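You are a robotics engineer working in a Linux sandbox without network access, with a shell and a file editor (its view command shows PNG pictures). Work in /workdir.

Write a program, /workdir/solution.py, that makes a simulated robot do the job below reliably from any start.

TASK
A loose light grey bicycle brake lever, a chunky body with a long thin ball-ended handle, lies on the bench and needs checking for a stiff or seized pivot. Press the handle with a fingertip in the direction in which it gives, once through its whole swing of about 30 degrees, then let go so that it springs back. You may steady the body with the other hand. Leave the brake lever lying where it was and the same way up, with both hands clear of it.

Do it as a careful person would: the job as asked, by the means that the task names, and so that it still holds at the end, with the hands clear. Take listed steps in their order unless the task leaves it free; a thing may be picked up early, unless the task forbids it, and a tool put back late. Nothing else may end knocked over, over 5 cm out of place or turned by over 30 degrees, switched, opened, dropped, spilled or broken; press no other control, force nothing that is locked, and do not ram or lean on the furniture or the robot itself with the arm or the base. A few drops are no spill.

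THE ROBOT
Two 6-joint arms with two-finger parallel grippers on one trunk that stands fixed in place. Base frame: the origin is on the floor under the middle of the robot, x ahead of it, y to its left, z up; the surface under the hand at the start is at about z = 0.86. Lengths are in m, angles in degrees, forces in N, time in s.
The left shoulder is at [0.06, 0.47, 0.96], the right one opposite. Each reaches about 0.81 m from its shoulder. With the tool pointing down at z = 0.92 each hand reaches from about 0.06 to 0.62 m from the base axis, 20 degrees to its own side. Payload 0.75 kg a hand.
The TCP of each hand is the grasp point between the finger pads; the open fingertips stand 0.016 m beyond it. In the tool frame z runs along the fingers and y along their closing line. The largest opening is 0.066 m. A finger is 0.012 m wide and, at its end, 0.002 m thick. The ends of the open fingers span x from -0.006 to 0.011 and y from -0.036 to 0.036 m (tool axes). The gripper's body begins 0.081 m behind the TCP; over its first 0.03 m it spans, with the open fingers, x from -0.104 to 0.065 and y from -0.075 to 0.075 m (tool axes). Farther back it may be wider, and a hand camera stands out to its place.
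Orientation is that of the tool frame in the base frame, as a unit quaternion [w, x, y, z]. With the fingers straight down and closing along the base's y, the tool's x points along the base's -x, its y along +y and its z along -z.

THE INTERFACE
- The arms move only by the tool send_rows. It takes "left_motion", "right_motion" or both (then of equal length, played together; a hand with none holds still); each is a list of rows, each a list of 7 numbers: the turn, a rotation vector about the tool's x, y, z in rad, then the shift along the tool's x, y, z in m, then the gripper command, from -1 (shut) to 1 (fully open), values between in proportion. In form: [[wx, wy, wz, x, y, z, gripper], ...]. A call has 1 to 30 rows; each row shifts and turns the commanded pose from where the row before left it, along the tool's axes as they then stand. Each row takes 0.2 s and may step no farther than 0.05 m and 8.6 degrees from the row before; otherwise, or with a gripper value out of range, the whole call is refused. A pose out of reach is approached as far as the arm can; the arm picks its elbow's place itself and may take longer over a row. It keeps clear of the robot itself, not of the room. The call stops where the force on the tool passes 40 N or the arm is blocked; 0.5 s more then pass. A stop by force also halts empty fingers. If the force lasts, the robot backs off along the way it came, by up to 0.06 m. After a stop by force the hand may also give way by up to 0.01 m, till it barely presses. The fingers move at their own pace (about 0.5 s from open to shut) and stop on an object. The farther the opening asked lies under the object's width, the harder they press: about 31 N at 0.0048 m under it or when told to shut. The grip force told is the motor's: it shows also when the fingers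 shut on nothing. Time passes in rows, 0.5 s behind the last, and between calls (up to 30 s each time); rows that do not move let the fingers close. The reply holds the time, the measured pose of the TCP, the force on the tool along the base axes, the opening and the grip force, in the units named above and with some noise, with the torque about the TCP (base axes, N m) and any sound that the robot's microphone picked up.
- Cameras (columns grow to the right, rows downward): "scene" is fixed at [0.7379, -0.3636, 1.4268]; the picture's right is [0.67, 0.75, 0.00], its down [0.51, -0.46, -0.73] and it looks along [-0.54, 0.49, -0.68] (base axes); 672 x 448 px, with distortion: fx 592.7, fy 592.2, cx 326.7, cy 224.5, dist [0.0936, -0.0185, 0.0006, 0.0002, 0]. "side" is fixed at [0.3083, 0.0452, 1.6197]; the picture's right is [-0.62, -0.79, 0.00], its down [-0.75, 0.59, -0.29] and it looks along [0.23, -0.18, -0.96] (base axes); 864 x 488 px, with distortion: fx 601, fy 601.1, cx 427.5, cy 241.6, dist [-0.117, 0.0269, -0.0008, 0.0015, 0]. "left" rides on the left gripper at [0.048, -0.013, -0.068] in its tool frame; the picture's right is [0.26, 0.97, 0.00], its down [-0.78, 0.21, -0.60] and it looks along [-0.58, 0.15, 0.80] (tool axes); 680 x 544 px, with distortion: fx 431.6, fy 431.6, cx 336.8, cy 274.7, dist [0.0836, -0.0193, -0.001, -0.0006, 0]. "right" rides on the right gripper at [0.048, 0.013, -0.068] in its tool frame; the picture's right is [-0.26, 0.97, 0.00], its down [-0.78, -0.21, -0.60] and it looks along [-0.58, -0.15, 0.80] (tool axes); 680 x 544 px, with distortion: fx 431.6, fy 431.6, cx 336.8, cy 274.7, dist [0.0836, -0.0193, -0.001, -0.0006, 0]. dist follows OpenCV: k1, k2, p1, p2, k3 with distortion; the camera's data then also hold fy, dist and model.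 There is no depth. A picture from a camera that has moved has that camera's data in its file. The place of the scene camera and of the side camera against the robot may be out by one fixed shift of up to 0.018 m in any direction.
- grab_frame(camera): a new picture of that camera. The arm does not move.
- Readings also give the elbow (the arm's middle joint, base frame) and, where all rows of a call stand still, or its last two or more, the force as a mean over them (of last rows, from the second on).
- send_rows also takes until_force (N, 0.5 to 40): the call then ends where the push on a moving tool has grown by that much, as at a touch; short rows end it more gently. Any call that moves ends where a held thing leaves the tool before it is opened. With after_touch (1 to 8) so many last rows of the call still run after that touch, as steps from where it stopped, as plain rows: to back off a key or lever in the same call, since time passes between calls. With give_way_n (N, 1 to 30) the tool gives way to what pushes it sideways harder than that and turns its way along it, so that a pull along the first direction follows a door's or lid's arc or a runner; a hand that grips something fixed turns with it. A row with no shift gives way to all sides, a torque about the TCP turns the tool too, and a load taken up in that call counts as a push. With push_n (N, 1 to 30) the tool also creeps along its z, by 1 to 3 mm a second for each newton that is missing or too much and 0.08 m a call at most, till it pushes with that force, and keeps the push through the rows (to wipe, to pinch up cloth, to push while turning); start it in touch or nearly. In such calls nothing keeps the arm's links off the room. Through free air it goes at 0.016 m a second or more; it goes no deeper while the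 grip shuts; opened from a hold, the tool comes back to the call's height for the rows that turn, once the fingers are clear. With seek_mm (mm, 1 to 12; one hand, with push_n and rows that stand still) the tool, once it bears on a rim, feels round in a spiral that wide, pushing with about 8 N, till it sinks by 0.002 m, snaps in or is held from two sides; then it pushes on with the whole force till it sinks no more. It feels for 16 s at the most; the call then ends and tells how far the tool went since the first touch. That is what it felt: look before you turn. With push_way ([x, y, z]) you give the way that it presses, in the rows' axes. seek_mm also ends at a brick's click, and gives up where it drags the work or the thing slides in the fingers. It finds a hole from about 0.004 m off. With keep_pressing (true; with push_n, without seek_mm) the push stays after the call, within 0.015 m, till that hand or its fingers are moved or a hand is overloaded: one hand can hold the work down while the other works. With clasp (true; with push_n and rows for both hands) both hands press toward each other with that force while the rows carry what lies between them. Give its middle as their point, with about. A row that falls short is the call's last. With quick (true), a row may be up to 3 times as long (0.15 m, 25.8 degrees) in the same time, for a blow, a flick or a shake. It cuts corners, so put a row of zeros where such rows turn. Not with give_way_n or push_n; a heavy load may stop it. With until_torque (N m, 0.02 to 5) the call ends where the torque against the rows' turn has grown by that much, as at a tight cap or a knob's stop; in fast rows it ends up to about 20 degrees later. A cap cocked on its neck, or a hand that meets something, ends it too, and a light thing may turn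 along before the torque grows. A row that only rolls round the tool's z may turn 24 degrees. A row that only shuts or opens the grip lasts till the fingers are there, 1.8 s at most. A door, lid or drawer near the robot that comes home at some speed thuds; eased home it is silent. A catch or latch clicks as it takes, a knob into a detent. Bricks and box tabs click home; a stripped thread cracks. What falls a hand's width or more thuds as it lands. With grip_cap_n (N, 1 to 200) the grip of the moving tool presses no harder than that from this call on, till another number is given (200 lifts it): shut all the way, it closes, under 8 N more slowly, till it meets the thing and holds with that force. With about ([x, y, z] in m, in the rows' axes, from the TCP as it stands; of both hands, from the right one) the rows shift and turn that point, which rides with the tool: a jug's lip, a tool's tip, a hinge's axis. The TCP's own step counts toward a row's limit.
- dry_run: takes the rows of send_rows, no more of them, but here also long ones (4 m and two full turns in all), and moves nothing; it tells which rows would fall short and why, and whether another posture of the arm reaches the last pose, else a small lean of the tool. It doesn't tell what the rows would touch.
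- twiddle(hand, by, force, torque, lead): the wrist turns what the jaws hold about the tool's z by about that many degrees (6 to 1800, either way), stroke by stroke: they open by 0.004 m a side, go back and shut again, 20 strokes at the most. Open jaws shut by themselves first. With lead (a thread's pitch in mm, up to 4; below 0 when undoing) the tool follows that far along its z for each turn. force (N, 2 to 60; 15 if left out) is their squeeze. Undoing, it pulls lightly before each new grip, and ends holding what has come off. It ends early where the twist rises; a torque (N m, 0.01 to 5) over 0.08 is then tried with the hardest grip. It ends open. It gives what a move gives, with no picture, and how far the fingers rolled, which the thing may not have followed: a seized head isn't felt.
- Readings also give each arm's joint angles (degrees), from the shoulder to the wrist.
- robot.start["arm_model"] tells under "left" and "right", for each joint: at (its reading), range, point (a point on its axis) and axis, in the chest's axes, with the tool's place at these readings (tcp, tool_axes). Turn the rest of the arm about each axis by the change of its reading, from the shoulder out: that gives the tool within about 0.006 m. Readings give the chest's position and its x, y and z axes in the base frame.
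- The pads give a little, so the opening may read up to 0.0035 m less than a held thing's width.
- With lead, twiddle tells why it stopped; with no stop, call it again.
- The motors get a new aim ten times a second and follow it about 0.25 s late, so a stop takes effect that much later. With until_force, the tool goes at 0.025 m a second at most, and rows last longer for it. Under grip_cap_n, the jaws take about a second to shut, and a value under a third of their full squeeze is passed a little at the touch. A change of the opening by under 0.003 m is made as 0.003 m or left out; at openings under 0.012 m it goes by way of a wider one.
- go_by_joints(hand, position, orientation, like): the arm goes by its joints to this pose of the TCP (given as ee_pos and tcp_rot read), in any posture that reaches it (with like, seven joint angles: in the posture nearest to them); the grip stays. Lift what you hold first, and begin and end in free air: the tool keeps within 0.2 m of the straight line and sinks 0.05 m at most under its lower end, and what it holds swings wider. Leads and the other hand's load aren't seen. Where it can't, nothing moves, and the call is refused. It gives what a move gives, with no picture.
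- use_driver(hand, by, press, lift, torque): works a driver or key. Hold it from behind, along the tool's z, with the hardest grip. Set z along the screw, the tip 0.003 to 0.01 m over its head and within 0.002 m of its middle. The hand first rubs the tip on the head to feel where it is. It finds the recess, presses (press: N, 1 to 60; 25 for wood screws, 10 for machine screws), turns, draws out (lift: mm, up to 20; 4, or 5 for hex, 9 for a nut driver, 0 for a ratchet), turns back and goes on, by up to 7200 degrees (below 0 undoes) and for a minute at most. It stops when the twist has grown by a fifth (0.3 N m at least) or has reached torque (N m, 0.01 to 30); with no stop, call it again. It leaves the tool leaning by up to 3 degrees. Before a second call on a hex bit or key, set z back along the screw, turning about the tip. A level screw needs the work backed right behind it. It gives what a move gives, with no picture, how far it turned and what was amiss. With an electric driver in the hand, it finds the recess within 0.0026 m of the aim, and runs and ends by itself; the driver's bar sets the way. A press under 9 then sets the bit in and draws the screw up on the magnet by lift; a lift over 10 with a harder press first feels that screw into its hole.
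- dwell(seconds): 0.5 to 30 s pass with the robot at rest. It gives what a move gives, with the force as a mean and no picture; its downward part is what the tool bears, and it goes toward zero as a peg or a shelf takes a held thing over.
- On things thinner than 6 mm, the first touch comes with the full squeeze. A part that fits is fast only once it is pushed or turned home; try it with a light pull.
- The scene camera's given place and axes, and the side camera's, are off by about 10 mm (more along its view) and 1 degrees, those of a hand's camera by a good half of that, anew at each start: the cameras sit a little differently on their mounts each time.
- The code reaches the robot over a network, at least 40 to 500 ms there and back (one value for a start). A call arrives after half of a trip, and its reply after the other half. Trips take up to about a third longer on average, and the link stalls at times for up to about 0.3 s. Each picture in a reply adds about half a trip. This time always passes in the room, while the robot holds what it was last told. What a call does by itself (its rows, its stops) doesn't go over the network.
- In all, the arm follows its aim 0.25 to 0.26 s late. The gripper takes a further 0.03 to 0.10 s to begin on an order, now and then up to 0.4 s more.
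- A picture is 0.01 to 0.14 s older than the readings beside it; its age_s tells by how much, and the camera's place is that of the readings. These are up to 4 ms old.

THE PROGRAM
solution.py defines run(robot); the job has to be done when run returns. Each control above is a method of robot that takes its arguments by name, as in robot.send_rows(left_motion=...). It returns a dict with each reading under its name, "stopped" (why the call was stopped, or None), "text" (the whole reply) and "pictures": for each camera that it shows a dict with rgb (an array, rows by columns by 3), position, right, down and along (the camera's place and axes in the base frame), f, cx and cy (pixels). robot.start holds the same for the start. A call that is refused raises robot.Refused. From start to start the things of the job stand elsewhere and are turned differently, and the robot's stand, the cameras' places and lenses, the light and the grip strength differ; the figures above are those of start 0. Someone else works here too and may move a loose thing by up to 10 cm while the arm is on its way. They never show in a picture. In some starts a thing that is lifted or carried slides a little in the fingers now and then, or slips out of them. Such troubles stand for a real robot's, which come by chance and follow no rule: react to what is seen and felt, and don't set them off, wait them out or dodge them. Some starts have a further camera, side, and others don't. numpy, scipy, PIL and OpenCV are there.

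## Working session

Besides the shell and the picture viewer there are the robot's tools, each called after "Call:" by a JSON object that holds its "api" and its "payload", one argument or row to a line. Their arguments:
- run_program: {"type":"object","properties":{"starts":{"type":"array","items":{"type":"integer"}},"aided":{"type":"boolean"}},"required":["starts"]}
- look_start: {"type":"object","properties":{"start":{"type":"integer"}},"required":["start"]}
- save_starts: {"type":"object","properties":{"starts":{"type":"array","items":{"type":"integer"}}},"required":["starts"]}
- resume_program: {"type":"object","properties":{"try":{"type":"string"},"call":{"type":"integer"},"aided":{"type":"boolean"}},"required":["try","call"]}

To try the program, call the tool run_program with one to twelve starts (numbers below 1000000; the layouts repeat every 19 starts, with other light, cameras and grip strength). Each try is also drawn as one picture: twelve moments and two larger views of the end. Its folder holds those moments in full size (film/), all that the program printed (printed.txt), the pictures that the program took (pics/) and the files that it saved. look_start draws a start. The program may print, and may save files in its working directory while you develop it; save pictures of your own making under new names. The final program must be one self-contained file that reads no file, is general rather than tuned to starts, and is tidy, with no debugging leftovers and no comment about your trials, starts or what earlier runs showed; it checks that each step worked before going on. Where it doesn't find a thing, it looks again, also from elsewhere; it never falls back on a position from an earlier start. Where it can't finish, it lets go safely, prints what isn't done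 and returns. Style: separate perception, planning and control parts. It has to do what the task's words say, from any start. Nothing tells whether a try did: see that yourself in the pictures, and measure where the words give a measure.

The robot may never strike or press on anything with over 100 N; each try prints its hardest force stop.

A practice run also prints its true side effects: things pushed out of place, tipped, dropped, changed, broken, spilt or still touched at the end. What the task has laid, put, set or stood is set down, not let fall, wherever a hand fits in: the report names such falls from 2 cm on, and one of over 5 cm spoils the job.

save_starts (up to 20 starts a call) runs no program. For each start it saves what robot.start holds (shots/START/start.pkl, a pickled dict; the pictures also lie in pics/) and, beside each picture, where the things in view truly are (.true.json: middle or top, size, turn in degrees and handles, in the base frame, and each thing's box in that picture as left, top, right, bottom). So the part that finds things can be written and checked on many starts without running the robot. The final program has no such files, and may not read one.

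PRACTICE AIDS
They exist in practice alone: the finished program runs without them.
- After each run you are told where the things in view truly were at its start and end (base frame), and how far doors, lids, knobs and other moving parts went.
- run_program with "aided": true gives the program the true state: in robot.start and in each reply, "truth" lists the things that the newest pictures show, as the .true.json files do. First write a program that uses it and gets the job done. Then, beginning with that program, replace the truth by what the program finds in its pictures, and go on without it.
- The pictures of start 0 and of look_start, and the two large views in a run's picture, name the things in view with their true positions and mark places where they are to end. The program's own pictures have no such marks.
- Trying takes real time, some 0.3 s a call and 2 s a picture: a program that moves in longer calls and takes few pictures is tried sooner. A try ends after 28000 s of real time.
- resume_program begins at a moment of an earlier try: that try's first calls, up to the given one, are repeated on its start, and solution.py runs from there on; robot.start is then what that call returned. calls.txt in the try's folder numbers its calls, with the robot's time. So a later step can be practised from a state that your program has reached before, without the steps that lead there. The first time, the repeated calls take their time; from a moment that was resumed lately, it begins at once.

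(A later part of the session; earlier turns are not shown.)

```bash
cd /workdir; cat shots/0/pics/000_side.true.json; echo; python3 -c "
import pickle,json
s=pickle.load(open('shots/0/start.pkl','rb'))
for k,v in s.items():
    if k=='pictures':
        for c,p in v.items(): print(c,{a:(b.shape if a=='rgb' else b) for a,b in p.items()})
    else: print(k,':',v)
"
python3 - <<'E'
import json,glob,pickle
for i in range(19):
    d={}
    for f in glob.glob(f'/workdir/shots/{i}/pics/*.true.json'):
        j=json.load(open(f))
        for t in (j if isinstance(j,list) else j.get('things',j)):
            d[t['name']]=t
    s=pickle.load(open(f'/workdir/shots/{i}/start.pkl','rb'))
    print(i,list(s['pictures']),s['left_ee_pos'],s['right_ee_pos'])
    for k,t in d.items():
        print('    ',{a:b for a,b in t.items() if 'box' not in a})
E
```

```text
{"time_s": 0.0, "things": [{"name": "brake lever arm", "centre": [0.549, -0.058, 0.903], "moves": "turns", "axis": [0.0, 0.0, -1.0], "pivot": [0.484, -0.021, 0.889], "now": -0.0, "shut_open": [0.0, 30.0], "box": [362, 157, 395, 289]}, {"name": "brake lever", "centre": [0.48, 0.0, 0.882], "size": [0.067, 0.1, 0.046], "yaw": -90.0, "tilt": 0, "foot_top_z": [0.859, 0.905], "box": [336, 253, 406, 322]}, {"name": "sanding block", "centre": [0.64, -0.28, 0.875], "size": [0.11, 0.062, 0.03], "yaw": -170.0, "tilt": 0, "foot_top_z": [0.86, 0.89], "box": [422, 41, 509, 122]}, {"name": "spanner", "centre": [0.63, 0.17, 0.864], "size": [0.174, 0.03, 0.009], "yaw": -96.0, "tilt": 1, "foot_top_z": [0.858, 0.869], "handles": [[0.629, 0.169, 0.864]], "box": [142, 240, 263, 319]}, {"name": "right bench drawer", "centre": [0.524, -0.3, 0.723], "handles": [[0.29, -0.3, 0.745]], "moves": "slides", "axis": [-1.0, 0.0, 0.0], "now": 0.0, "shut_open":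 [0.0, 0.34]}, {"name": "scooter wheel", "centre": [0.71, -0.05, 0.885], "size": [0.224, 0.224, 0.071], "yaw": -180.0, "tilt": 0, "foot_top_z": [0.85, 0.92], "box": [227, 66, 376, 205]}]}
stopped : None
text : time_s: 0.0
left_ee_pos: [0.2791, 0.0804, 1.0619]
left_tcp_rot: [-0.003, 0.0, 1.0, 0.005]
left_wrist_force: [-0.5, 0.0, -0.2]
left_moment: [0.05, 0.02, -0.01]
left_width: 0.066
left_finger_force: 0.1
left_joint angles: [60.7, 18.4, 0.0, 64.7, 0.0, 97.5, 60.6]
left_elbow: [0.1341, 0.3379, 1.2261]
right_ee_pos: [0.3122, -0.1679, 1.0455]
right_tcp_rot: [-0.003, 0.0, 1.0, -0.004]
right_wrist_force: [0.6, 0.6, -0.2]
right_moment: [0.03, 0.03, 0.03]
right_width: 0.066
right_finger_force: 0.1
right_joint angles: [50.2, 7.0, 0.0, 84.1, -0.1, 89.5, 50.1]
right_elbow: [0.1211, -0.397, 1.251]
chest position: [0.0001, -0.0002, 0.9601]
chest axes: [[1.0, 0.0, 0.0], [0.0, 1.0, 0.0], [0.0, 0.0, 1.0]]
time_s : 0.0
left_ee_pos : [0.2791, 0.0804, 1.0619]
left_tcp_rot : [-0.003, 0.0, 1.0, 0.005]
left_wrist_force : [-0.5, 0.0, -0.2]
left_moment : [0.05, 0.02, -0.01]
left_width : 0.066
left_finger_force : 0.1
left_joint angles : [60.7, 18.4, 0.0, 64.7, 0.0, 97.5, 60.6]
left_elbow : [0.1341, 0.3379, 1.2261]
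right_ee_pos : [0.3122, -0.1679, 1.0455]
right_tcp_rot : [-0.003, 0.0, 1.0, -0.004]
right_wrist_force : [0.6, 0.6, -0.2]
right_moment : [0.03, 0.03, 0.03]
right_width : 0.066
right_finger_force : 0.1
right_joint angles : [50.2, 7.0, 0.0, 84.1, -0.1, 89.5, 50.1]
right_elbow : [0.1211, -0.397, 1.251]
chest position : [0.0001, -0.0002, 0.9601]
chest axes : [[1.0, 0.0, 0.0], [0.0, 1.0, 0.0], [0.0, 0.0, 1.0]]
scene {'position': array([ 0.7379, -0.3636,  1.4268]), 'right': array([0.6653, 0.7465, 0.    ]), 'down': array([ 0.511 , -0.4554, -0.729 ]), 'along': array([-0.5442,  0.4851, -0.6845]), 'f': 592.7, 'cx': 326.7, 'cy': 224.5, 'fy': 592.2, 'dist': array([ 0.0936, -0.0185,  0.0006,  0.0002,  0.    ]), 'model': 'radial', 'age_s': 0.098, 'rgb': (448, 672, 3)}
right {'position': array([ 0.2655, -0.1541,  1.1134]), 'right': array([ 0.2569,  0.9665, -0.0088]), 'down': array([ 0.7779, -0.2013,  0.5954]), 'along': array([ 0.5736, -0.1598, -0.8034]), 'f': 431.6, 'cx': 336.8, 'cy': 274.7, 'fy': 431.6, 'dist': array([ 0.0836, -0.0193, -0.001 , -0.0006,  0.    ]), 'model': 'radial', 'age_s': 0.041, 'rgb': (544, 680, 3)}
left {'position': array([0.2318, 0.0673, 1.1284]), 'right': array([-0.2546,  0.967 ,  0.0115]), 'down': array([0.7787, 0.1979, 0.5954]), 'along': array([ 0.5735,  0.1605, -0.8033]), 'f': 431.6, 'cx': 336.8, 'cy': 274.7, 'fy': 431.6, 'dist': array([ 0.0836, -0.0193, -0.001 , -0.0006,  0.    ]), 'model': 'radial', 'age_s': 0.049, 'rgb': (544, 680, 3)}
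side {'position': array([0.3083, 0.0452, 1.6197]), 'right': array([-0.617, -0.787,  0.   ]), 'down': array([-0.7536,  0.5908, -0.2884]), 'along': array([ 0.2269, -0.1779, -0.9575]), 'f': 601.0, 'cx': 427.5, 'cy': 241.6, 'fy': 601.1, 'dist': array([-0.117 ,  0.0269, -0.0008,  0.0015,  0.    ]), 'model': 'radial', 'age_s': 0.113, 'rgb': (488, 864, 3)}
arm_model : {'left': {'at': [60.65, 18.42, 0.0, 64.73, 0.01, 97.5, 60.61], 'range': [[-175.0, 175.0], [-104.0, 70.0], [0.0, 0.0], [2.0, 178.0], [-175.0, 175.0], [-105.0, 126.0], [-175.0, 175.0]], 'point': [[0.06, 0.47, -0.0481], [0.06, 0.47, 0.0], [0.06, 0.47, 0.0], [0.1341, 0.3381, 0.2658], [0.2315, 0.165, 0.2897], [0.2801, 0.0785, 0.3016], [0.2795, 0.0795, 0.1969]], 'axis': [[0.0, 0.0, -1.0], [0.8717, 0.4901, 0.0], [0.0, 0.0, 0.0], [0.8717, 0.4901, 0.0], [-0.4866, 0.8654, -0.1193], [0.8717, 0.4901, -0.0001], [0.0057, -0.0098, 0.9999]], 'slides': [False, False, False, False, False, False, False], 'tcp': [0.2791, 0.0805, 0.1019], 'tool_axes': [[-1.0, -0.0001, 0.0049], [-0.0001, 1.0, 0.0098], [-0.0049, 0.0098, -0.9999]]}, 'right': {'at': [50.2, 6.97, 0.0, 84.07, -0.1, 89.54, 50.15], 'range': [[-175.0, 175.0], [-104.0, 70.0], [0.0, 0.0], [2.0, 178.0], [-175.0, 175.0], [-105.0, 126.0], [-175.0, 175.0]], 'point': [[0.06, -0.47, -0.048], [0.06, -0.47, 0.0], [0.06, -0.47, 0.0], [0.1211, -0.3966, 0.2906], [0.2491, -0.243, 0.2869], [0.3131, -0.1662, 0.2851], [0.3126, -0.1671, 0.1804]], 'axis': [[0.0, 0.0, 1.0], [-0.7683, 0.6401, 0.0], [0.0, 0.0, 0.0], [-0.7683, 0.6401, 0.0], [0.64, 0.7681, -0.0182], [-0.7683, 0.6401, -0.0018], [-0.0052, -0.009, -0.9999]], 'slides': [False, False, False, False, False, False, False], 'tcp': [0.3122, -0.168, 0.0854], 'tool_axes': [[-1.0, -0.0001, 0.0044], [-0.0001, 1.0, -0.009], [-0.0044, -0.009, -1.0]]}}
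0 ['scene', 'right', 'left', 'side'] [0.2791, 0.0804, 1.0619] [0.3122, -0.1679, 1.0455]
     {'name': 'brake lever arm', 'centre': [0.549, -0.058, 0.903], 'moves': 'turns', 'axis': [0.0, 0.0, -1.0], 'pivot': [0.484, -0.021, 0.889], 'now': -0.0, 'shut_open': [0.0, 30.0]}
     {'name': 'brake lever', 'centre': [0.48, 0.0, 0.882], 'size': [0.067, 0.1, 0.046], 'yaw': -90.0, 'tilt': 0, 'foot_top_z': [0.859, 0.905]}
     {'name': 'sanding block', 'centre': [0.64, -0.28, 0.875], 'size': [0.11, 0.062, 0.03], 'yaw': -170.0, 'tilt': 0, 'foot_top_z': [0.86, 0.89]}
     {'name': 'spanner', 'centre': [0.63, 0.17, 0.864], 'size': [0.174, 0.03, 0.009], 'yaw': -96.0, 'tilt': 1, 'foot_top_z': [0.858, 0.869], 'handles': [[0.629, 0.169, 0.864]]}
     {'name': 'right bench drawer', 'centre': [0.524, -0.3, 0.723], 'handles': [[0.29, -0.3, 0.745]], 'moves': 'slides', 'axis': [-1.0, 0.0, 0.0], 'now': 0.0, 'shut_open': [0.0, 0.34]}
     {'name': 'scooter wheel', 'centre': [0.71, -0.05, 0.885], 'size': [0.224, 0.224, 0.071], 'yaw': -180.0, 'tilt': 0, 'foot_top_z': [0.85, 0.92]}
1 ['scene', 'right', 'left', 'side'] [0.3357, 0.1138, 1.0148] [0.3336, -0.1192, 1.015]
     {'name': 'brake lever arm', 'centre': [0.449, -0.008, 0.903], 'moves': 'turns', 'axis': [0.0, 0.0, -1.0], 'pivot': [0.384, 0.029, 0.889], 'now': -0.0, 'shut_open': [0.0, 30.0]}
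     {'name': 'brake lever', 'centre': [0.38, 0.05, 0.882], 'size': [0.067, 0.1, 0.046], 'yaw': -90.0, 'tilt': 0, 'foot_top_z': [0.859, 0.905]}
     {'name': 'spanner', 'centre': [0.53, 0.22, 0.864], 'size': [0.174, 0.03, 0.009], 'yaw': -96.0, 'tilt': 1, 'foot_top_z': [0.858, 0.869], 'handles': [[0.529, 0.219, 0.864]]}
     {'name': 'sanding block', 'centre': [0.54, -0.23, 0.875], 'size': [0.11, 0.062, 0.03], 'yaw': -170.0, 'tilt': 0, 'foot_top_z': [0.86, 0.89]}
     {'name': 'scooter wheel', 'centre': [0.61, 0.0, 0.885], 'size': [0.224, 0.224, 0.071], 'yaw': -180.0, 'tilt': 0, 'foot_top_z': [0.85, 0.92]}
     {'name': 'hex key', 'centre': [0.61, 0.26, 0.862], 'size': [0.095, 0.036, 0.005], 'yaw': -110.0, 'tilt': 0, 'foot_top_z': [0.86, 0.865], 'handles': [[0.599, 0.274, 0.862]]}
     {'name': 'right bench drawer', 'centre': [0.424, -0.25, 0.723], 'handles': [[0.19, -0.25, 0.745]], 'moves': 'slides', 'axis': [-1.0, 0.0, 0.0], 'now': 0.0, 'shut_open': [0.0, 0.34]}
     {'name': 'hub nut', 'centre': [0.67, 0.145, 0.944], 'size': [0.02, 0.017, 0.012], 'yaw': 180.0, 'tilt': 0, 'foot_top_z': [0.938, 0.95]}
     {'name': 'wheel hub', 'centre': [0.67, 0.145, 0.909], 'size': [0.056, 0.056, 0.098], 'yaw': 180.0, 'tilt': 0, 'foot_top_z': [0.86, 0.958]}
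     {'name': 'nut', 'centre': [0.59, 0.39, 0.864], 'size': [0.019, 0.016, 0.008], 'yaw': -180.0, 'tilt': 0, 'foot_top_z': [0.86, 0.868]}
     {'name': 'sponge', 'centre': [0.68, -0.24, 0.876], 'corners': [[0.635, -0.27, 0.863], [0.725, -0.27, 0.863], [0.725, -0.21, 0.863], [0.635, -0.21, 0.889]], 'top_z': 0.892}
     {'name': 'cross screwdriver', 'centre': [0.51, 0.46, 0.875], 'size': [0.204, 0.034, 0.031], 'yaw': -85.0, 'tilt': 0, 'foot_top_z': [0.86, 0.891], 'handles': [[0.505, 0.516, 0.875]]}
     {'name': 'grease tin', 'centre': [0.67, 0.36, 0.874], 'size': [0.072, 0.072, 0.028], 'yaw': -180.0, 'tilt': 0, 'foot_top_z': [0.86, 0.888]}
     {'name': 'short mudguard', 'centre': [0.34, -0.55, 0.886], 'size': [0.195, 0.06, 0.052], 'yaw': -92.0, 'tilt': 0, 'foot_top_z': [0.86, 0.912]}
2 ['scene', 'right', 'left', 'side'] [0.3384, 0.1046, 1.014] [0.3103, -0.1708, 1.1006]
     {'name': 'brake lever arm', 'centre': [0.549, -0.009, 0.903], 'moves': 'turns', 'axis': [0.0, 0.0, -1.0], 'pivot': [0.484, 0.029, 0.889], 'now': -0.0, 'shut_open': [0.0, 30.0]}
     {'name': 'brake lever', 'centre': [0.48, 0.05, 0.882], 'size': [0.067, 0.1, 0.046], 'yaw': -90.0, 'tilt': 0, 'foot_top_z': [0.859, 0.905]}
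     {'name': 'spanner', 'centre': [0.63, 0.22, 0.864], 'size': [0.174, 0.03, 0.009], 'yaw': -96.0, 'tilt': 1, 'foot_top_z': [0.858, 0.869], 'handles': [[0.629, 0.219, 0.864]]}
     {'name': 'sanding block', 'centre': [0.64, -0.23, 0.875], 'size': [0.11, 0.062, 0.03], 'yaw': -170.0, 'tilt': 0, 'foot_top_z': [0.86, 0.89]}
     {'name': 'scooter wheel', 'centre': [0.71, 0.0, 0.885], 'size': [0.224, 0.224, 0.071], 'yaw': 180.0, 'tilt': 0, 'foot_top_z': [0.85, 0.92]}
     {'name': 'hex key', 'centre': [0.71, 0.26, 0.862], 'size': [0.095, 0.036, 0.005], 'yaw': -110.0, 'tilt': 0, 'foot_top_z': [0.86, 0.865], 'handles': [[0.699, 0.274, 0.862]]}
     {'name': 'hub nut', 'centre': [0.77, 0.145, 0.944], 'size': [0.02, 0.017, 0.012], 'yaw': 180.0, 'tilt': 0, 'foot_top_z': [0.938, 0.95]}
     {'name': 'nut', 'centre': [0.69, 0.32, 0.864], 'size': [0.019, 0.016, 0.008], 'yaw': -140.0, 'tilt': 0, 'foot_top_z': [0.86, 0.868]}
3 ['scene', 'right', 'left', 'side'] [0.2764, 0.0896, 1.0659] [0.3217, -0.1482, 1.015]
     {'name': 'brake lever arm', 'centre': [0.549, -0.009, 0.903], 'moves': 'turns', 'axis': [0.0, 0.0, -1.0], 'pivot': [0.484, 0.029, 0.889], 'now': -0.0, 'shut_open': [0.0, 30.0]}
     {'name': 'brake lever', 'centre': [0.48, 0.05, 0.882], 'size': [0.067, 0.1, 0.046], 'yaw': -90.0, 'tilt': 0, 'foot_top_z': [0.859, 0.905]}
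     {'name': 'sanding block', 'centre': [0.64, -0.23, 0.875], 'size': [0.11, 0.062, 0.03], 'yaw': -170.0, 'tilt': 0, 'foot_top_z': [0.86, 0.89]}
     {'name': 'right bench drawer', 'centre': [0.524, -0.25, 0.723], 'handles': [[0.29, -0.25, 0.745]], 'moves': 'slides', 'axis': [-1.0, 0.0, 0.0], 'now': 0.0, 'shut_open': [0.0, 0.34]}
     {'name': 'spanner', 'centre': [0.63, 0.22, 0.864], 'size': [0.174, 0.03, 0.009], 'yaw': -96.0, 'tilt': 1, 'foot_top_z': [0.858, 0.869], 'handles': [[0.629, 0.219, 0.864]]}
     {'name': 'scooter wheel', 'centre': [0.71, 0.0, 0.885], 'size': [0.224, 0.224, 0.071], 'yaw': 180.0, 'tilt': 0, 'foot_top_z': [0.85, 0.92]}
     {'name': 'short mudguard', 'centre': [0.44, -0.55, 0.886], 'size': [0.195, 0.06, 0.052], 'yaw': -92.0, 'tilt': 0, 'foot_top_z': [0.86, 0.912]}
4 ['scene', 'right', 'left', 'side'] [0.3436, 0.0858, 1.0135] [0.296, -0.1947, 1.1017]
     {'name': 'brake lever arm', 'centre': [0.449, -0.058, 0.903], 'moves': 'turns', 'axis': [0.0, 0.0, -1.0], 'pivot': [0.384, -0.021, 0.889], 'now': -0.0, 'shut_open': [0.0, 30.0]}
     {'name': 'brake lever', 'centre': [0.38, 0.0, 0.882], 'size': [0.067, 0.1, 0.046], 'yaw': -90.0, 'tilt': 0, 'foot_top_z': [0.859, 0.905]}
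     {'name': 'spanner', 'centre': [0.53, 0.17, 0.864], 'size': [0.174, 0.03, 0.009], 'yaw': -96.0, 'tilt': 1, 'foot_top_z': [0.858, 0.869], 'handles': [[0.529, 0.169, 0.864]]}
     {'name': 'hex key', 'centre': [0.61, 0.21, 0.862], 'size': [0.095, 0.036, 0.005], 'yaw': -110.0, 'tilt': 0, 'foot_top_z': [0.86, 0.865], 'handles': [[0.599, 0.224, 0.862]]}
     {'name': 'scooter wheel', 'centre': [0.61, -0.05, 0.885], 'size': [0.224, 0.224, 0.071], 'yaw': 180.0, 'tilt': 0, 'foot_top_z': [0.85, 0.92]}
     {'name': 'hub nut', 'centre': [0.67, 0.095, 0.944], 'size': [0.02, 0.017, 0.012], 'yaw': 180.0, 'tilt': 0, 'foot_top_z': [0.938, 0.95]}
     {'name': 'nut', 'centre': [0.59, 0.34, 0.864], 'size': [0.019, 0.016, 0.008], 'yaw': 180.0, 'tilt': 0, 'foot_top_z': [0.86, 0.868]}
     {'name': 'sanding block', 'centre': [0.54, -0.28, 0.875], 'size': [0.11, 0.062, 0.03], 'yaw': -170.0, 'tilt': 0, 'foot_top_z': [0.86, 0.89]}
     {'name': 'wheel hub', 'centre': [0.67, 0.095, 0.909], 'size': [0.056, 0.056, 0.098], 'yaw': 180.0, 'tilt': 0, 'foot_top_z': [0.86, 0.958]}
     {'name': 'cross screwdriver', 'centre': [0.51, 0.41, 0.875], 'size': [0.204, 0.034, 0.031], 'yaw': -85.0, 'tilt': 0, 'foot_top_z': [0.86, 0.891], 'handles': [[0.505, 0.466, 0.875]]}
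     {'name': 'right bench drawer', 'centre': [0.424, -0.3, 0.723], 'handles': [[0.19, -0.3, 0.745]], 'moves': 'slides', 'axis': [-1.0, 0.0, 0.0], 'now': 0.0, 'shut_open': [0.0, 0.34]}
     {'name': 'grease tin', 'centre': [0.67, 0.31, 0.874], 'size': [0.072, 0.072, 0.028], 'yaw': 180.0, 'tilt': 0, 'foot_top_z': [0.86, 0.888]}
5 ['scene', 'right', 'left', 'side'] [0.3136, 0.1651, 1.0493] [0.3449, -0.0789, 1.0134]
     {'name': 'brake lever arm', 'centre': [0.599, 0.092, 0.903], 'moves': 'turns', 'axis': [0.0, 0.0, -1.0], 'pivot': [0.534, 0.129, 0.889], 'now': -0.0, 'shut_open': [0.0, 30.0]}
     {'name': 'brake lever', 'centre': [0.53, 0.15, 0.882], 'size': [0.067, 0.1, 0.046], 'yaw': -90.0, 'tilt': 0, 'foot_top_z': [0.859, 0.905]}
     {'name': 'sanding block', 'centre': [0.69, -0.13, 0.875], 'size': [0.11, 0.062, 0.03], 'yaw': -170.0, 'tilt': 0, 'foot_top_z': [0.86, 0.89]}
     {'name': 'right bench drawer', 'centre': [0.574, -0.15, 0.723], 'handles': [[0.34, -0.15, 0.745]], 'moves': 'slides', 'axis': [-1.0, 0.0, 0.0], 'now': 0.0, 'shut_open': [0.0, 0.34]}
     {'name': 'spanner', 'centre': [0.68, 0.32, 0.864], 'size': [0.174, 0.03, 0.009], 'yaw': -96.0, 'tilt': 1, 'foot_top_z': [0.858, 0.869], 'handles': [[0.679, 0.319, 0.864]]}
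     {'name': 'short mudguard', 'centre': [0.49, -0.45, 0.886], 'size': [0.195, 0.06, 0.052], 'yaw': -92.0, 'tilt': 0, 'foot_top_z': [0.86, 0.912]}
6 ['scene', 'right', 'left', 'side'] [0.3368, 0.1085, 1.014] [0.2745, -0.0945, 1.0786]
     {'name': 'brake lever arm', 'centre': [0.549, -0.009, 0.903], 'moves': 'turns', 'axis': [0.0, 0.0, -1.0], 'pivot': [0.484, 0.029, 0.889], 'now': -0.0, 'shut_open': [0.0, 30.0]}
     {'name': 'brake lever', 'centre': [0.48, 0.05, 0.882], 'size': [0.067, 0.1, 0.046], 'yaw': -90.0, 'tilt': 0, 'foot_top_z': [0.859, 0.905]}
     {'name': 'spanner', 'centre': [0.63, 0.22, 0.864], 'size': [0.174, 0.03, 0.009], 'yaw': -96.0, 'tilt': 1, 'foot_top_z': [0.858, 0.869], 'handles': [[0.629, 0.219, 0.864]]}
< truncated lines 109-126 >
...ft', 'side'] [0.364, 0.2063, 1.0509] [0.3402, -0.095, 1.0139]
     {'name': 'brake lever arm', 'centre': [0.599, 0.041, 0.903], 'moves': 'turns', 'axis': [0.0, 0.0, -1.0], 'pivot': [0.534, 0.079, 0.889], 'now': -0.0, 'shut_open': [0.0, 30.0]}
     {'name': 'brake lever', 'centre': [0.53, 0.1, 0.882], 'size': [0.067, 0.1, 0.046], 'yaw': -90.0, 'tilt': 0, 'foot_top_z': [0.859, 0.905]}
     {'name': 'spanner', 'centre': [0.68, 0.27, 0.864], 'size': [0.174, 0.03, 0.009], 'yaw': -96.0, 'tilt': 1, 'foot_top_z': [0.858, 0.869], 'handles': [[0.679, 0.269, 0.864]]}
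     {'name': 'sanding block', 'centre': [0.69, -0.18, 0.875], 'size': [0.11, 0.062, 0.03], 'yaw': -170.0, 'tilt': 0, 'foot_top_z': [0.86, 0.89]}
     {'name': 'right bench drawer', 'centre': [0.574, -0.2, 0.723], 'handles': [[0.34, -0.2, 0.745]], 'moves': 'slides', 'axis': [-1.0, 0.0, 0.0], 'now': 0.0, 'shut_open': [0.0, 0.34]}
     {'name': 'hex key', 'centre': [0.76, 0.31, 0.862], 'size': [0.095, 0.036, 0.005], 'yaw': -110.0, 'tilt': 0, 'foot_top_z': [0.86, 0.865], 'handles': [[0.749, 0.324, 0.862]]}
9 ['scene', 'right', 'left', 'side'] [0.2599, 0.129, 1.0861] [0.2732, -0.0982, 1.0895]
     {'name': 'brake lever arm', 'centre': [0.599, 0.091, 0.903], 'moves': 'turns', 'axis': [0.0, 0.0, -1.0], 'pivot': [0.534, 0.129, 0.889], 'now': -0.0, 'shut_open': [0.0, 30.0]}
     {'name': 'brake lever', 'centre': [0.53, 0.15, 0.882], 'size': [0.067, 0.1, 0.046], 'yaw': -90.0, 'tilt': 0, 'foot_top_z': [0.859, 0.905]}
10 ['scene', 'right', 'left', 'side'] [0.3271, 0.1349, 1.0152] [0.3123, -0.1675, 1.1053]
     {'name': 'brake lever arm', 'centre': [0.549, -0.008, 0.903], 'moves': 'turns', 'axis': [0.0, 0.0, -1.0], 'pivot': [0.484, 0.029, 0.889], 'now': -0.0, 'shut_open': [0.0, 30.0]}
     {'name': 'brake lever', 'centre': [0.48, 0.05, 0.882], 'size': [0.067, 0.1, 0.046], 'yaw': -90.0, 'tilt': 0, 'foot_top_z': [0.859, 0.905]}
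     {'name': 'spanner', 'centre': [0.63, 0.22, 0.864], 'size': [0.174, 0.03, 0.009], 'yaw': -96.0, 'tilt': 1, 'foot_top_z': [0.858, 0.869], 'handles': [[0.629, 0.219, 0.864]]}
     {'name': 'sanding block', 'centre': [0.64, -0.23, 0.875], 'size': [0.11, 0.062, 0.03], 'yaw': -170.0, 'tilt': 0, 'foot_top_z': [0.86, 0.89]}
     {'name': 'hex key', 'centre': [0.71, 0.26, 0.862], 'size': [0.095, 0.036, 0.005], 'yaw': -110.0, 'tilt': 0, 'foot_top_z': [0.86, 0.865], 'handles': [[0.699, 0.274, 0.862]]}
     {'name': 'scooter wheel', 'centre': [0.71, 0.0, 0.885], 'size': [0.224, 0.224, 0.071], 'yaw': -180.0, 'tilt': 0, 'foot_top_z': [0.85, 0.92]}
     {'name': 'nut', 'centre': [0.69, 0.32, 0.864], 'size': [0.019, 0.016, 0.008], 'yaw': -140.0, 'tilt': 0, 'foot_top_z': [0.86, 0.868]}
     {'name': 'right bench drawer', 'centre': [0.524, -0.25, 0.723], 'handles': [[0.29, -0.25, 0.745]], 'moves': 'slides', 'axis': [-1.0, 0.0, 0.0], 'now': 0.0, 'shut_open': [0.0, 0.34]}
11 ['scene', 'right', 'left', 'side'] [0.343, 0.0885, 1.014] [0.348, -0.2316, 1.0793]
     {'name': 'brake lever arm', 'centre': [0.549, -0.059, 0.903], 'moves': 'turns', 'axis': [0.0, 0.0, -1.0], 'pivot': [0.484, -0.021, 0.889], 'now': -0.0, 'shut_open': [0.0, 30.0]}
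     {'name': 'brake lever', 'centre': [0.48, 0.0, 0.882], 'size': [0.067, 0.1, 0.046], 'yaw': -90.0, 'tilt': 0, 'foot_top_z': [0.859, 0.905]}
     {'name': 'spanner', 'centre': [0.63, 0.17, 0.864], 'size': [0.174, 0.03, 0.009], 'yaw': -96.0, 'tilt': 1, 'foot_top_z': [0.858, 0.869], 'handles': [[0.629, 0.169, 0.864]]}
     {'name': 'sanding block', 'centre': [0.64, -0.28, 0.875], 'size': [0.11, 0.062, 0.03], 'yaw': -170.0, 'tilt': 0, 'foot_top_z': [0.86, 0.89]}
     {'name': 'hex key', 'centre': [0.71, 0.21, 0.862], 'size': [0.095, 0.036, 0.005], 'yaw': -110.0, 'tilt': 0, 'foot_top_z': [0.86, 0.865], 'handles': [[0.699, 0.224, 0.862]]}
     {'name': 'scooter wheel', 'centre': [0.71, -0.05, 0.885], 'size': [0.224, 0.224, 0.071], 'yaw': 180.0, 'tilt': 0, 'foot_top_z': [0.85, 0.92]}
     {'name': 'nut', 'centre': [0.69, 0.305, 0.864], 'size': [0.019, 0.016, 0.008], 'yaw': -160.0, 'tilt': 0, 'foot_top_z': [0.86, 0.868]}
     {'name': 'short mudguard', 'centre': [0.44, -0.6, 0.886], 'size': [0.195, 0.06, 0.052], 'yaw': -92.0, 'tilt': 0, 'foot_top_z': [0.86, 0.912]}
     {'name': 'wheel hub', 'centre': [0.77, 0.095, 0.909], 'size': [0.056, 0.056, 0.098], 'yaw': 180.0, 'tilt': 0, 'foot_top_z': [0.86, 0.958]}
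     {'name': 'cross screwdriver', 'centre': [0.61, 0.41, 0.875], 'size': [0.204, 0.034, 0.031], 'yaw': -85.0, 'tilt': 0, 'foot_top_z': [0.86, 0.891], 'handles': [[0.605, 0.466, 0.875]]}
12 ['scene', 'right', 'left', 'side'] [0.3544, 0.2229, 1.0493] [0.3356, -0.113, 1.0143]
     {'name': 'brake lever arm', 'centre': [0.599, 0.042, 0.903], 'moves': 'turns', 'axis': [0.0, 0.0, -1.0], 'pivot': [0.534, 0.079, 0.889], 'now': -0.0, 'shut_open': [0.0, 30.0]}
     {'name': 'brake lever', 'centre': [0.53, 0.1, 0.882], 'size': [0.067, 0.1, 0.046], 'yaw': -90.0, 'tilt': 0, 'foot_top_z': [0.859, 0.905]}
     {'name': 'spanner', 'centre': [0.68, 0.27, 0.864], 'size': [0.174, 0.03, 0.009], 'yaw': -96.0, 'tilt': 1, 'foot_top_z': [0.858, 0.869], 'handles': [[0.679, 0.269, 0.864]]}
     {'name': 'right bench drawer', 'centre': [0.574, -0.2, 0.723], 'handles': [[0.34, -0.2, 0.745]], 'moves': 'slides', 'axis': [-1.0, 0.0, 0.0], 'now': 0.0, 'shut_open': [0.0, 0.34]}
     {'name': 'sanding block', 'centre': [0.69, -0.18, 0.875], 'size': [0.11, 0.062, 0.03], 'yaw': -170.0, 'tilt': 0, 'foot_top_z': [0.86, 0.89]}
     {'name': 'hex key', 'centre': [0.76, 0.31, 0.862], 'size': [0.095, 0.036, 0.005], 'yaw': -110.0, 'tilt': 0, 'foot_top_z': [0.86, 0.865], 'handles': [[0.749, 0.324, 0.862]]}
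     {'name': 'short mudguard', 'centre': [0.49, -0.5, 0.886], 'size': [0.195, 0.06, 0.052], 'yaw': -92.0, 'tilt': 0, 'foot_top_z': [0.86, 0.912]}
     {'name': 'nut', 'centre': [0.74, 0.37, 0.864], 'size': [0.019, 0.016, 0.008], 'yaw': -140.0, 'tilt': 0, 'foot_top_z': [0.86, 0.868]}
13 ['scene', 'right', 'left', 'side'] [0.2667, 0.1134, 1.0841] [0.3216, -0.1473, 1.015]
     {'name': 'brake lever arm', 'centre': [0.549, -0.008, 0.903], 'moves': 'turns', 'axis': [0.0, 0.0, -1.0], 'pivot': [0.484, 0.029, 0.889], 'now': -0.0, 'shut_open': [0.0, 30.0]}
     {'name': 'brake lever', 'centre': [0.48, 0.05, 0.882], 'size': [0.067, 0.1, 0.046], 'yaw': -90.0, 'tilt': 0, 'foot_top_z': [0.859, 0.905]}
     {'name': 'sanding block', 'centre': [0.64, -0.23, 0.875], 'size': [0.11, 0.062, 0.03], 'yaw': -170.0, 'tilt': 0, 'foot_top_z': [0.86, 0.89]}
     {'name': 'right bench drawer', 'centre': [0.524, -0.25, 0.723], 'handles': [[0.29, -0.25, 0.745]], 'moves': 'slides', 'axis': [-1.0, 0.0, 0.0], 'now': 0.0, 'shut_open': [0.0, 0.34]}
     {'name': 'scooter wheel', 'centre': [0.71, 0.0, 0.885], 'size': [0.224, 0.224, 0.071], 'yaw': -180.0, 'tilt': 0, 'foot_top_z': [0.85, 0.92]}
     {'name': 'spanner', 'centre': [0.63, 0.22, 0.864], 'size': [0.174, 0.03, 0.009], 'yaw': -96.0, 'tilt': 1, 'foot_top_z': [0.858, 0.869], 'handles': [[0.629, 0.219, 0.864]]}
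14 ['scene', 'right', 'left', 'side'] [0.3335, 0.1193, 1.0386] [0.31, -0.172, 1.0765]
     {'name': 'brake lever arm', 'centre': [0.499, -0.008, 0.903], 'moves': 'turns', 'axis': [0.0, 0.0, -1.0], 'pivot': [0.434, 0.029, 0.889], 'now': -0.0, 'shut_open': [0.0, 30.0]}
     {'name': 'brake lever', 'centre': [0.43, 0.05, 0.882], 'size': [0.067, 0.1, 0.046], 'yaw': -90.0, 'tilt': 0, 'foot_top_z': [0.859, 0.905]}
     {'name': 'spanner', 'centre': [0.58, 0.22, 0.864], 'size': [0.174, 0.03, 0.009], 'yaw': -96.0, 'tilt': 1, 'foot_top_z': [0.858, 0.869], 'handles': [[0.579, 0.219, 0.864]]}
     {'name': 'sanding block', 'centre': [0.59, -0.23, 0.875], 'size': [0.11, 0.062, 0.03], 'yaw': -170.0, 'tilt': 0, 'foot_top_z': [0.86, 0.89]}
     {'name': 'scooter wheel', 'centre': [0.66, 0.0, 0.885], 'size': [0.224, 0.224, 0.071], 'yaw': 180.0, 'tilt': 0, 'foot_top_z': [0.85, 0.92]}
     {'name': 'hex key', 'centre': [0.66, 0.26, 0.862], 'size': [0.095, 0.036, 0.005], 'yaw': -110.0, 'tilt': 0, 'foot_top_z': [0.86, 0.865], 'handles': [[0.649, 0.274, 0.862]]}
     {'name': 'hub nut', 'centre': [0.72, 0.145, 0.944], 'size': [0.02, 0.017, 0.012], 'yaw': 180.0, 'tilt': 0, 'foot_top_z': [0.938, 0.95]}
     {'name': 'right bench drawer', 'centre': [0.474, -0.25, 0.723], 'handles': [[0.24, -0.25, 0.745]], 'moves': 'slides', 'axis': [-1.0, 0.0, 0.0], 'now': 0.0, 'shut_open': [0.0, 0.34]}
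     {'name': 'nut', 'centre': [0.64, 0.39, 0.864], 'size': [0.019, 0.016, 0.008], 'yaw': 180.0, 'tilt': 0, 'foot_top_z': [0.86, 0.868]}
     {'name': 'wheel hub', 'centre': [0.72, 0.145, 0.909], 'size': [0.056, 0.056, 0.098], 'yaw': 180.0, 'tilt': 0, 'foot_top_z': [0.86, 0.958]}
     {'name': 'short mudguard', 'centre': [0.39, -0.55, 0.886], 'size': [0.195, 0.06, 0.052], 'yaw': -92.0, 'tilt': 0, 'foot_top_z': [0.86, 0.912]}
15 ['scene', 'right', 'left', 'side'] [0.3039, 0.1821, 1.0856] [0.3374, -0.1081, 1.0141]
     {'name': 'brake lever arm', 'centre': [0.549, 0.091, 0.903], 'moves': 'turns', 'axis': [0.0, 0.0, -1.0], 'pivot': [0.484, 0.129, 0.889], 'now': -0.0, 'shut_open': [0.0, 30.0]}
     {'name': 'brake lever', 'centre': [0.48, 0.15, 0.882], 'size': [0.067, 0.1, 0.046], 'yaw': -90.0, 'tilt': 0, 'foot_top_z': [0.859, 0.905]}
     {'name': 'sanding block', 'centre': [0.64, -0.13, 0.875], 'size': [0.11, 0.062, 0.03], 'yaw': -170.0, 'tilt': 0, 'foot_top_z': [0.86, 0.89]}
     {'name': 'right bench drawer', 'centre': [0.524, -0.15, 0.723], 'handles': [[0.29, -0.15, 0.745]], 'moves': 'slides', 'axis': [-1.0, 0.0, 0.0], 'now': 0.0, 'shut_open': [0.0, 0.34]}
     {'name': 'short mudguard', 'centre': [0.44, -0.45, 0.886], 'size': [0.195, 0.06, 0.052], 'yaw': -92.0, 'tilt': 0, 'foot_top_z': [0.86, 0.912]}
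     {'name': 'spanner', 'centre': [0.63, 0.32, 0.864], 'size': [0.174, 0.03, 0.009], 'yaw': -96.0, 'tilt': 1, 'foot_top_z': [0.858, 0.869], 'handles': [[0.629, 0.319, 0.864]]}
     {'name': 'scooter wheel', 'centre': [0.71, 0.1, 0.885], 'size': [0.224, 0.224, 0.071], 'yaw': 180.0, 'tilt': 0, 'foot_top_z': [0.85, 0.92]}
16 ['scene', 'right', 'left', 'side'] [0.3425, 0.0896, 1.0387] [0.3472, -0.234, 1.0796]
     {'name': 'brake lever arm', 'centre': [0.599, -0.059, 0.903], 'moves': 'turns', 'axis': [0.0, 0.0, -1.0], 'pivot': [0.534, -0.021, 0.889], 'now': -0.0, 'shut_open': [0.0, 30.0]}
     {'name': 'brake lever', 'centre': [0.53, 0.0, 0.882], 'size': [0.067, 0.1, 0.046], 'yaw': -90.0, 'tilt': 0, 'foot_top_z': [0.859, 0.905]}
     {'name': 'spanner', 'centre': [0.68, 0.17, 0.864], 'size': [0.174, 0.03, 0.009], 'yaw': -96.0, 'tilt': 1, 'foot_top_z': [0.858, 0.869], 'handles': [[0.679, 0.169, 0.864]]}
     {'name': 'sanding block', 'centre': [0.69, -0.28, 0.875], 'size': [0.11, 0.062, 0.03], 'yaw': -170.0, 'tilt': 0, 'foot_top_z': [0.86, 0.89]}
     {'name': 'right bench drawer', 'centre': [0.574, -0.3, 0.723], 'handles': [[0.34, -0.3, 0.745]], 'moves': 'slides', 'axis': [-1.0, 0.0, 0.0], 'now': 0.0, 'shut_open': [0.0, 0.34]}
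     {'name': 'short mudguard', 'centre': [0.49, -0.6, 0.886], 'size': [0.195, 0.06, 0.052], 'yaw': -92.0, 'tilt': 0, 'foot_top_z': [0.86, 0.912]}
17 ['scene', 'right', 'left', 'side'] [0.3302, 0.1284, 1.0433] [0.3111, -0.1698, 1.0519]
     {'name': 'brake lever arm', 'centre': [0.549, -0.009, 0.903], 'moves': 'turns', 'axis': [0.0, 0.0, -1.0], 'pivot': [0.484, 0.029, 0.889], 'now': -0.0, 'shut_open': [0.0, 30.0]}
     {'name': 'brake lever', 'centre': [0.48, 0.05, 0.882], 'size': [0.067, 0.1, 0.046], 'yaw': -90.0, 'tilt': 0, 'foot_top_z': [0.859, 0.905]}
     {'name': 'spanner', 'centre': [0.63, 0.22, 0.864], 'size': [0.174, 0.03, 0.009], 'yaw': -96.0, 'tilt': 1, 'foot_top_z': [0.858, 0.869], 'handles': [[0.629, 0.219, 0.864]]}
     {'name': 'sanding block', 'centre': [0.64, -0.23, 0.875], 'size': [0.11, 0.062, 0.03], 'yaw': -170.0, 'tilt': 0, 'foot_top_z': [0.86, 0.89]}
     {'name': 'right bench drawer', 'centre': [0.524, -0.25, 0.723], 'handles': [[0.29, -0.25, 0.745]], 'moves': 'slides', 'axis': [-1.0, 0.0, 0.0], 'now': 0.0, 'shut_open': [0.0, 0.34]}
     {'name': 'hex key', 'centre': [0.71, 0.26, 0.862], 'size': [0.095, 0.036, 0.005], 'yaw': -110.0, 'tilt': 0, 'foot_top_z': [0.86, 0.865], 'handles': [[0.699, 0.274, 0.862]]}
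     {'name': 'scooter wheel', 'centre': [0.71, 0.0, 0.885], 'size': [0.224, 0.224, 0.071], 'yaw': 180.0, 'tilt': 0, 'foot_top_z': [0.85, 0.92]}
     {'name': 'short mudguard', 'centre': [0.44, -0.55, 0.886], 'size': [0.195, 0.06, 0.052], 'yaw': -92.0, 'tilt': 0, 'foot_top_z': [0.86, 0.912]}
     {'name': 'nut', 'centre': [0.69, 0.32, 0.864], 'size': [0.019, 0.016, 0.008], 'yaw': -140.0, 'tilt': 0, 'foot_top_z': [0.86, 0.868]}
     {'name': 'hub nut', 'centre': [0.77, 0.145, 0.944], 'size': [0.02, 0.017, 0.012], 'yaw': 180.0, 'tilt': 0, 'foot_top_z': [0.938, 0.95]}
18 ['scene', 'right', 'left', 'side'] [0.3312, 0.1258, 1.0149] [0.3702, -0.1947, 1.015]
     {'name': 'brake lever arm', 'centre': [0.499, -0.008, 0.903], 'moves': 'turns', 'axis': [0.0, 0.0, -1.0], 'pivot': [0.434, 0.029, 0.889], 'now': -0.0, 'shut_open': [0.0, 30.0]}
     {'name': 'brake lever', 'centre': [0.43, 0.05, 0.882], 'size': [0.067, 0.1, 0.046], 'yaw': -90.0, 'tilt': 0, 'foot_top_z': [0.859, 0.905]}
     {'name': 'sanding block', 'centre': [0.59, -0.23, 0.875], 'size': [0.11, 0.062, 0.03], 'yaw': -170.0, 'tilt': 0, 'foot_top_z': [0.86, 0.89]}
     {'name': 'spanner', 'centre': [0.58, 0.22, 0.864], 'size': [0.174, 0.03, 0.009], 'yaw': -96.0, 'tilt': 1, 'foot_top_z': [0.858, 0.869], 'handles': [[0.579, 0.219, 0.864]]}
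     {'name': 'right bench drawer', 'centre': [0.474, -0.25, 0.723], 'handles': [[0.24, -0.25, 0.745]], 'moves': 'slides', 'axis': [-1.0, 0.0, 0.0], 'now': 0.0, 'shut_open': [0.0, 0.34]}
     {'name': 'scooter wheel', 'centre': [0.66, 0.0, 0.885], 'size': [0.224, 0.224, 0.071], 'yaw': 180.0, 'tilt': 0, 'foot_top_z': [0.85, 0.92]}
     {'name': 'hex key', 'centre': [0.66, 0.26, 0.862], 'size': [0.095, 0.036, 0.005], 'yaw': -110.0, 'tilt': 0, 'foot_top_z': [0.86, 0.865], 'handles': [[0.649, 0.274, 0.862]]}
     {'name': 'short mudguard', 'centre': [0.39, -0.55, 0.886], 'size': [0.195, 0.06, 0.052], 'yaw': -92.0, 'tilt': 0, 'foot_top_z': [0.86, 0.912]}
     {'name': 'sponge', 'centre': [0.73, -0.24, 0.876], 'corners': [[0.685, -0.27, 0.863], [0.775, -0.27, 0.863], [0.775, -0.21, 0.863], [0.685, -0.21, 0.889]], 'top_z': 0.892}
     {'name': 'hub nut', 'centre': [0.72, 0.145, 0.944], 'size': [0.02, 0.017, 0.012], 'yaw': 180.0, 'tilt': 0, 'foot_top_z': [0.938, 0.95]}
     {'name': 'nut', 'centre': [0.64, 0.39, 0.864], 'size': [0.019, 0.016, 0.008], 'yaw': 180.0, 'tilt': 0, 'foot_top_z': [0.86, 0.868]}
     {'name': 'wheel hub', 'centre': [0.72, 0.145, 0.909], 'size': [0.056, 0.056, 0.098], 'yaw': 180.0, 'tilt': 0, 'foot_top_z': [0.86, 0.958]}
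     {'name': 'cross screwdriver', 'centre': [0.56, 0.46, 0.875], 'size': [0.204, 0.034, 0.031], 'yaw': -85.0, 'tilt': 0, 'foot_top_z': [0.86, 0.891], 'handles': [[0.555, 0.516, 0.875]]}
```

```bash
cd /workdir; mkdir -p work; python3 - <<'E'
import json,glob,pickle,cv2,numpy as np
for i in range(19):
    s=pickle.load(open(f'/workdir/shots/{i}/start.pkl','rb'))
    d={}
    for f in glob.glob(f'/workdir/shots/{i}/pics/*.true.json'):
        for t in json.load(open(f))['things']: d[t['name']]=t
    print(i,d['brake lever']['centre'],d['brake lever']['yaw'],[(c,p['rgb'].shape[:2],p['f'],p['position'].round(2).tolist()) for c,p in s['pictures'].items() if c in('scene','side')], s['pictures']['left']['rgb'].shape, s['pictures']['left']['f'], s['pictures']['right']['f'])
for cam in ['scene','side']:
    ims=[]
    for i in range(19):
        s=pickle.load(open(f'/workdir/shots/{i}/start.pkl','rb'))
        im=cv2.resize(s['pictures'][cam]['rgb'][...,::-1],(480,300),interpolation=cv2.INTER_AREA) if cam in s['pictures'] else np.zeros((300,480,3),np.uint8)
        cv2.putText(im,str(i),(5,25),0,0.8,(0,255,255),2)
        ims.append(im)
    ims.append(np.zeros_like(im))
    cv2.imwrite(f'work/sheet_{cam}.png',np.vstack([np.hstack(ims[r*4:r*4+4]) for r in range(5)]))
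E
```

```text
0 [0.48, 0.0, 0.882] -90.0 [('scene', (448, 672), 592.7, [0.74, -0.36, 1.43]), ('side', (488, 864), 601.0, [0.31, 0.05, 1.62])] (544, 680, 3) 431.6 431.6
1 [0.38, 0.05, 0.882] -90.0 [('scene', (448, 672), 592.7, [0.57, -0.28, 1.5]), ('side', (488, 864), 601.0, [0.18, 0.13, 1.59])] (544, 680, 3) 431.6 431.6
2 [0.48, 0.05, 0.882] -90.0 [('scene', (448, 672), 592.7, [0.84, -0.02, 1.47]), ('side', (488, 864), 601.0, [0.24, -0.12, 1.6])] (544, 680, 3) 431.6 431.6
3 [0.48, 0.05, 0.882] -90.0 [('scene', (448, 672), 592.7, [0.68, -0.39, 1.44]), ('side', (488, 864), 601.0, [0.26, -0.05, 1.62])] (544, 680, 3) 431.6 431.6
4 [0.38, 0.0, 0.882] -90.0 [('scene', (448, 672), 592.7, [0.67, 0.31, 1.35]), ('side', (488, 864), 601.0, [0.15, -0.07, 1.6])] (544, 680, 3) 431.6 431.6
5 [0.53, 0.15, 0.882] -90.0 [('scene', (448, 672), 592.7, [0.68, -0.42, 1.36]), ('side', (488, 864), 601.0, [0.68, 0.27, 1.94])] (544, 680, 3) 431.6 431.6
6 [0.48, 0.05, 0.882] -90.0 [('scene', (448, 672), 592.7, [0.64, 0.29, 1.51]), ('side', (488, 864), 601.0, [0.62, -0.16, 1.95])] (544, 680, 3) 431.6 431.6
7 [0.38, 0.1, 0.882] -90.0 [('scene', (448, 672), 592.7, [0.71, -0.31, 1.35]), ('side', (488, 864), 601.0, [0.16, -0.13, 1.59])] (544, 680, 3) 431.6 431.6
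8 [0.53, 0.1, 0.882] -90.0 [('scene', (448, 672), 592.7, [0.88, 0.13, 1.48]), ('side', (488, 864), 601.0, [0.73, -0.24, 1.91])] (544, 680, 3) 431.6 431.6
9 [0.53, 0.15, 0.882] -90.0 [('scene', (448, 672), 592.7, [0.32, 0.53, 1.4]), ('side', (488, 864), 601.0, [0.57, -0.09, 1.66])] (544, 680, 3) 431.6 431.6
10 [0.48, 0.05, 0.882] -90.0 [('scene', (448, 672), 592.7, [0.76, 0.29, 1.46]), ('side', (488, 864), 601.0, [0.31, -0.04, 1.64])] (544, 680, 3) 431.6 431.6
11 [0.48, 0.0, 0.882] -90.0 [('scene', (448, 672), 592.7, [0.84, -0.38, 1.33]), ('side', (488, 864), 601.0, [0.55, 0.11, 1.59])] (544, 680, 3) 431.6 431.6
12 [0.53, 0.1, 0.882] -90.0 [('scene', (448, 672), 592.7, [0.76, 0.48, 1.4]), ('side', (488, 864), 601.0, [0.42, 0.02, 1.66])] (544, 680, 3) 431.6 431.6
13 [0.48, 0.05, 0.882] -90.0 [('scene', (448, 672), 592.7, [0.61, -0.36, 1.49]), ('side', (488, 864), 601.0, [0.67, -0.01, 1.96])] (544, 680, 3) 431.6 431.6
14 [0.43, 0.05, 0.882] -90.0 [('scene', (448, 672), 592.7, [0.59, -0.41, 1.44]), ('side', (488, 864), 601.0, [0.6, -0.11, 1.95])] (544, 680, 3) 431.6 431.6
15 [0.48, 0.15, 0.882] -90.0 [('scene', (448, 672), 592.7, [0.68, 0.3, 1.52]), ('side', (488, 864), 601.0, [0.29, 0.02, 1.98])] (544, 680, 3) 431.6 431.6
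16 [0.53, 0.0, 0.882] -90.0 [('scene', (448, 672), 592.7, [0.64, -0.53, 1.43]), ('side', (488, 864), 601.0, [0.68, 0.06, 1.61])] (544, 680, 3) 431.6 431.6
17 [0.48, 0.05, 0.882] -90.0 [('scene', (448, 672), 592.7, [0.8, 0.01, 1.5]), ('side', (488, 864), 601.0, [0.23, -0.04, 1.6])] (544, 680, 3) 431.6 431.6
18 [0.43, 0.05, 0.882] -90.0 [('scene', (448, 672), 592.7, [0.71, 0.3, 1.39]), ('side', (488, 864), 601.0, [0.25, -0.11, 1.61])] (544, 680, 3) 431.6 431.6
```

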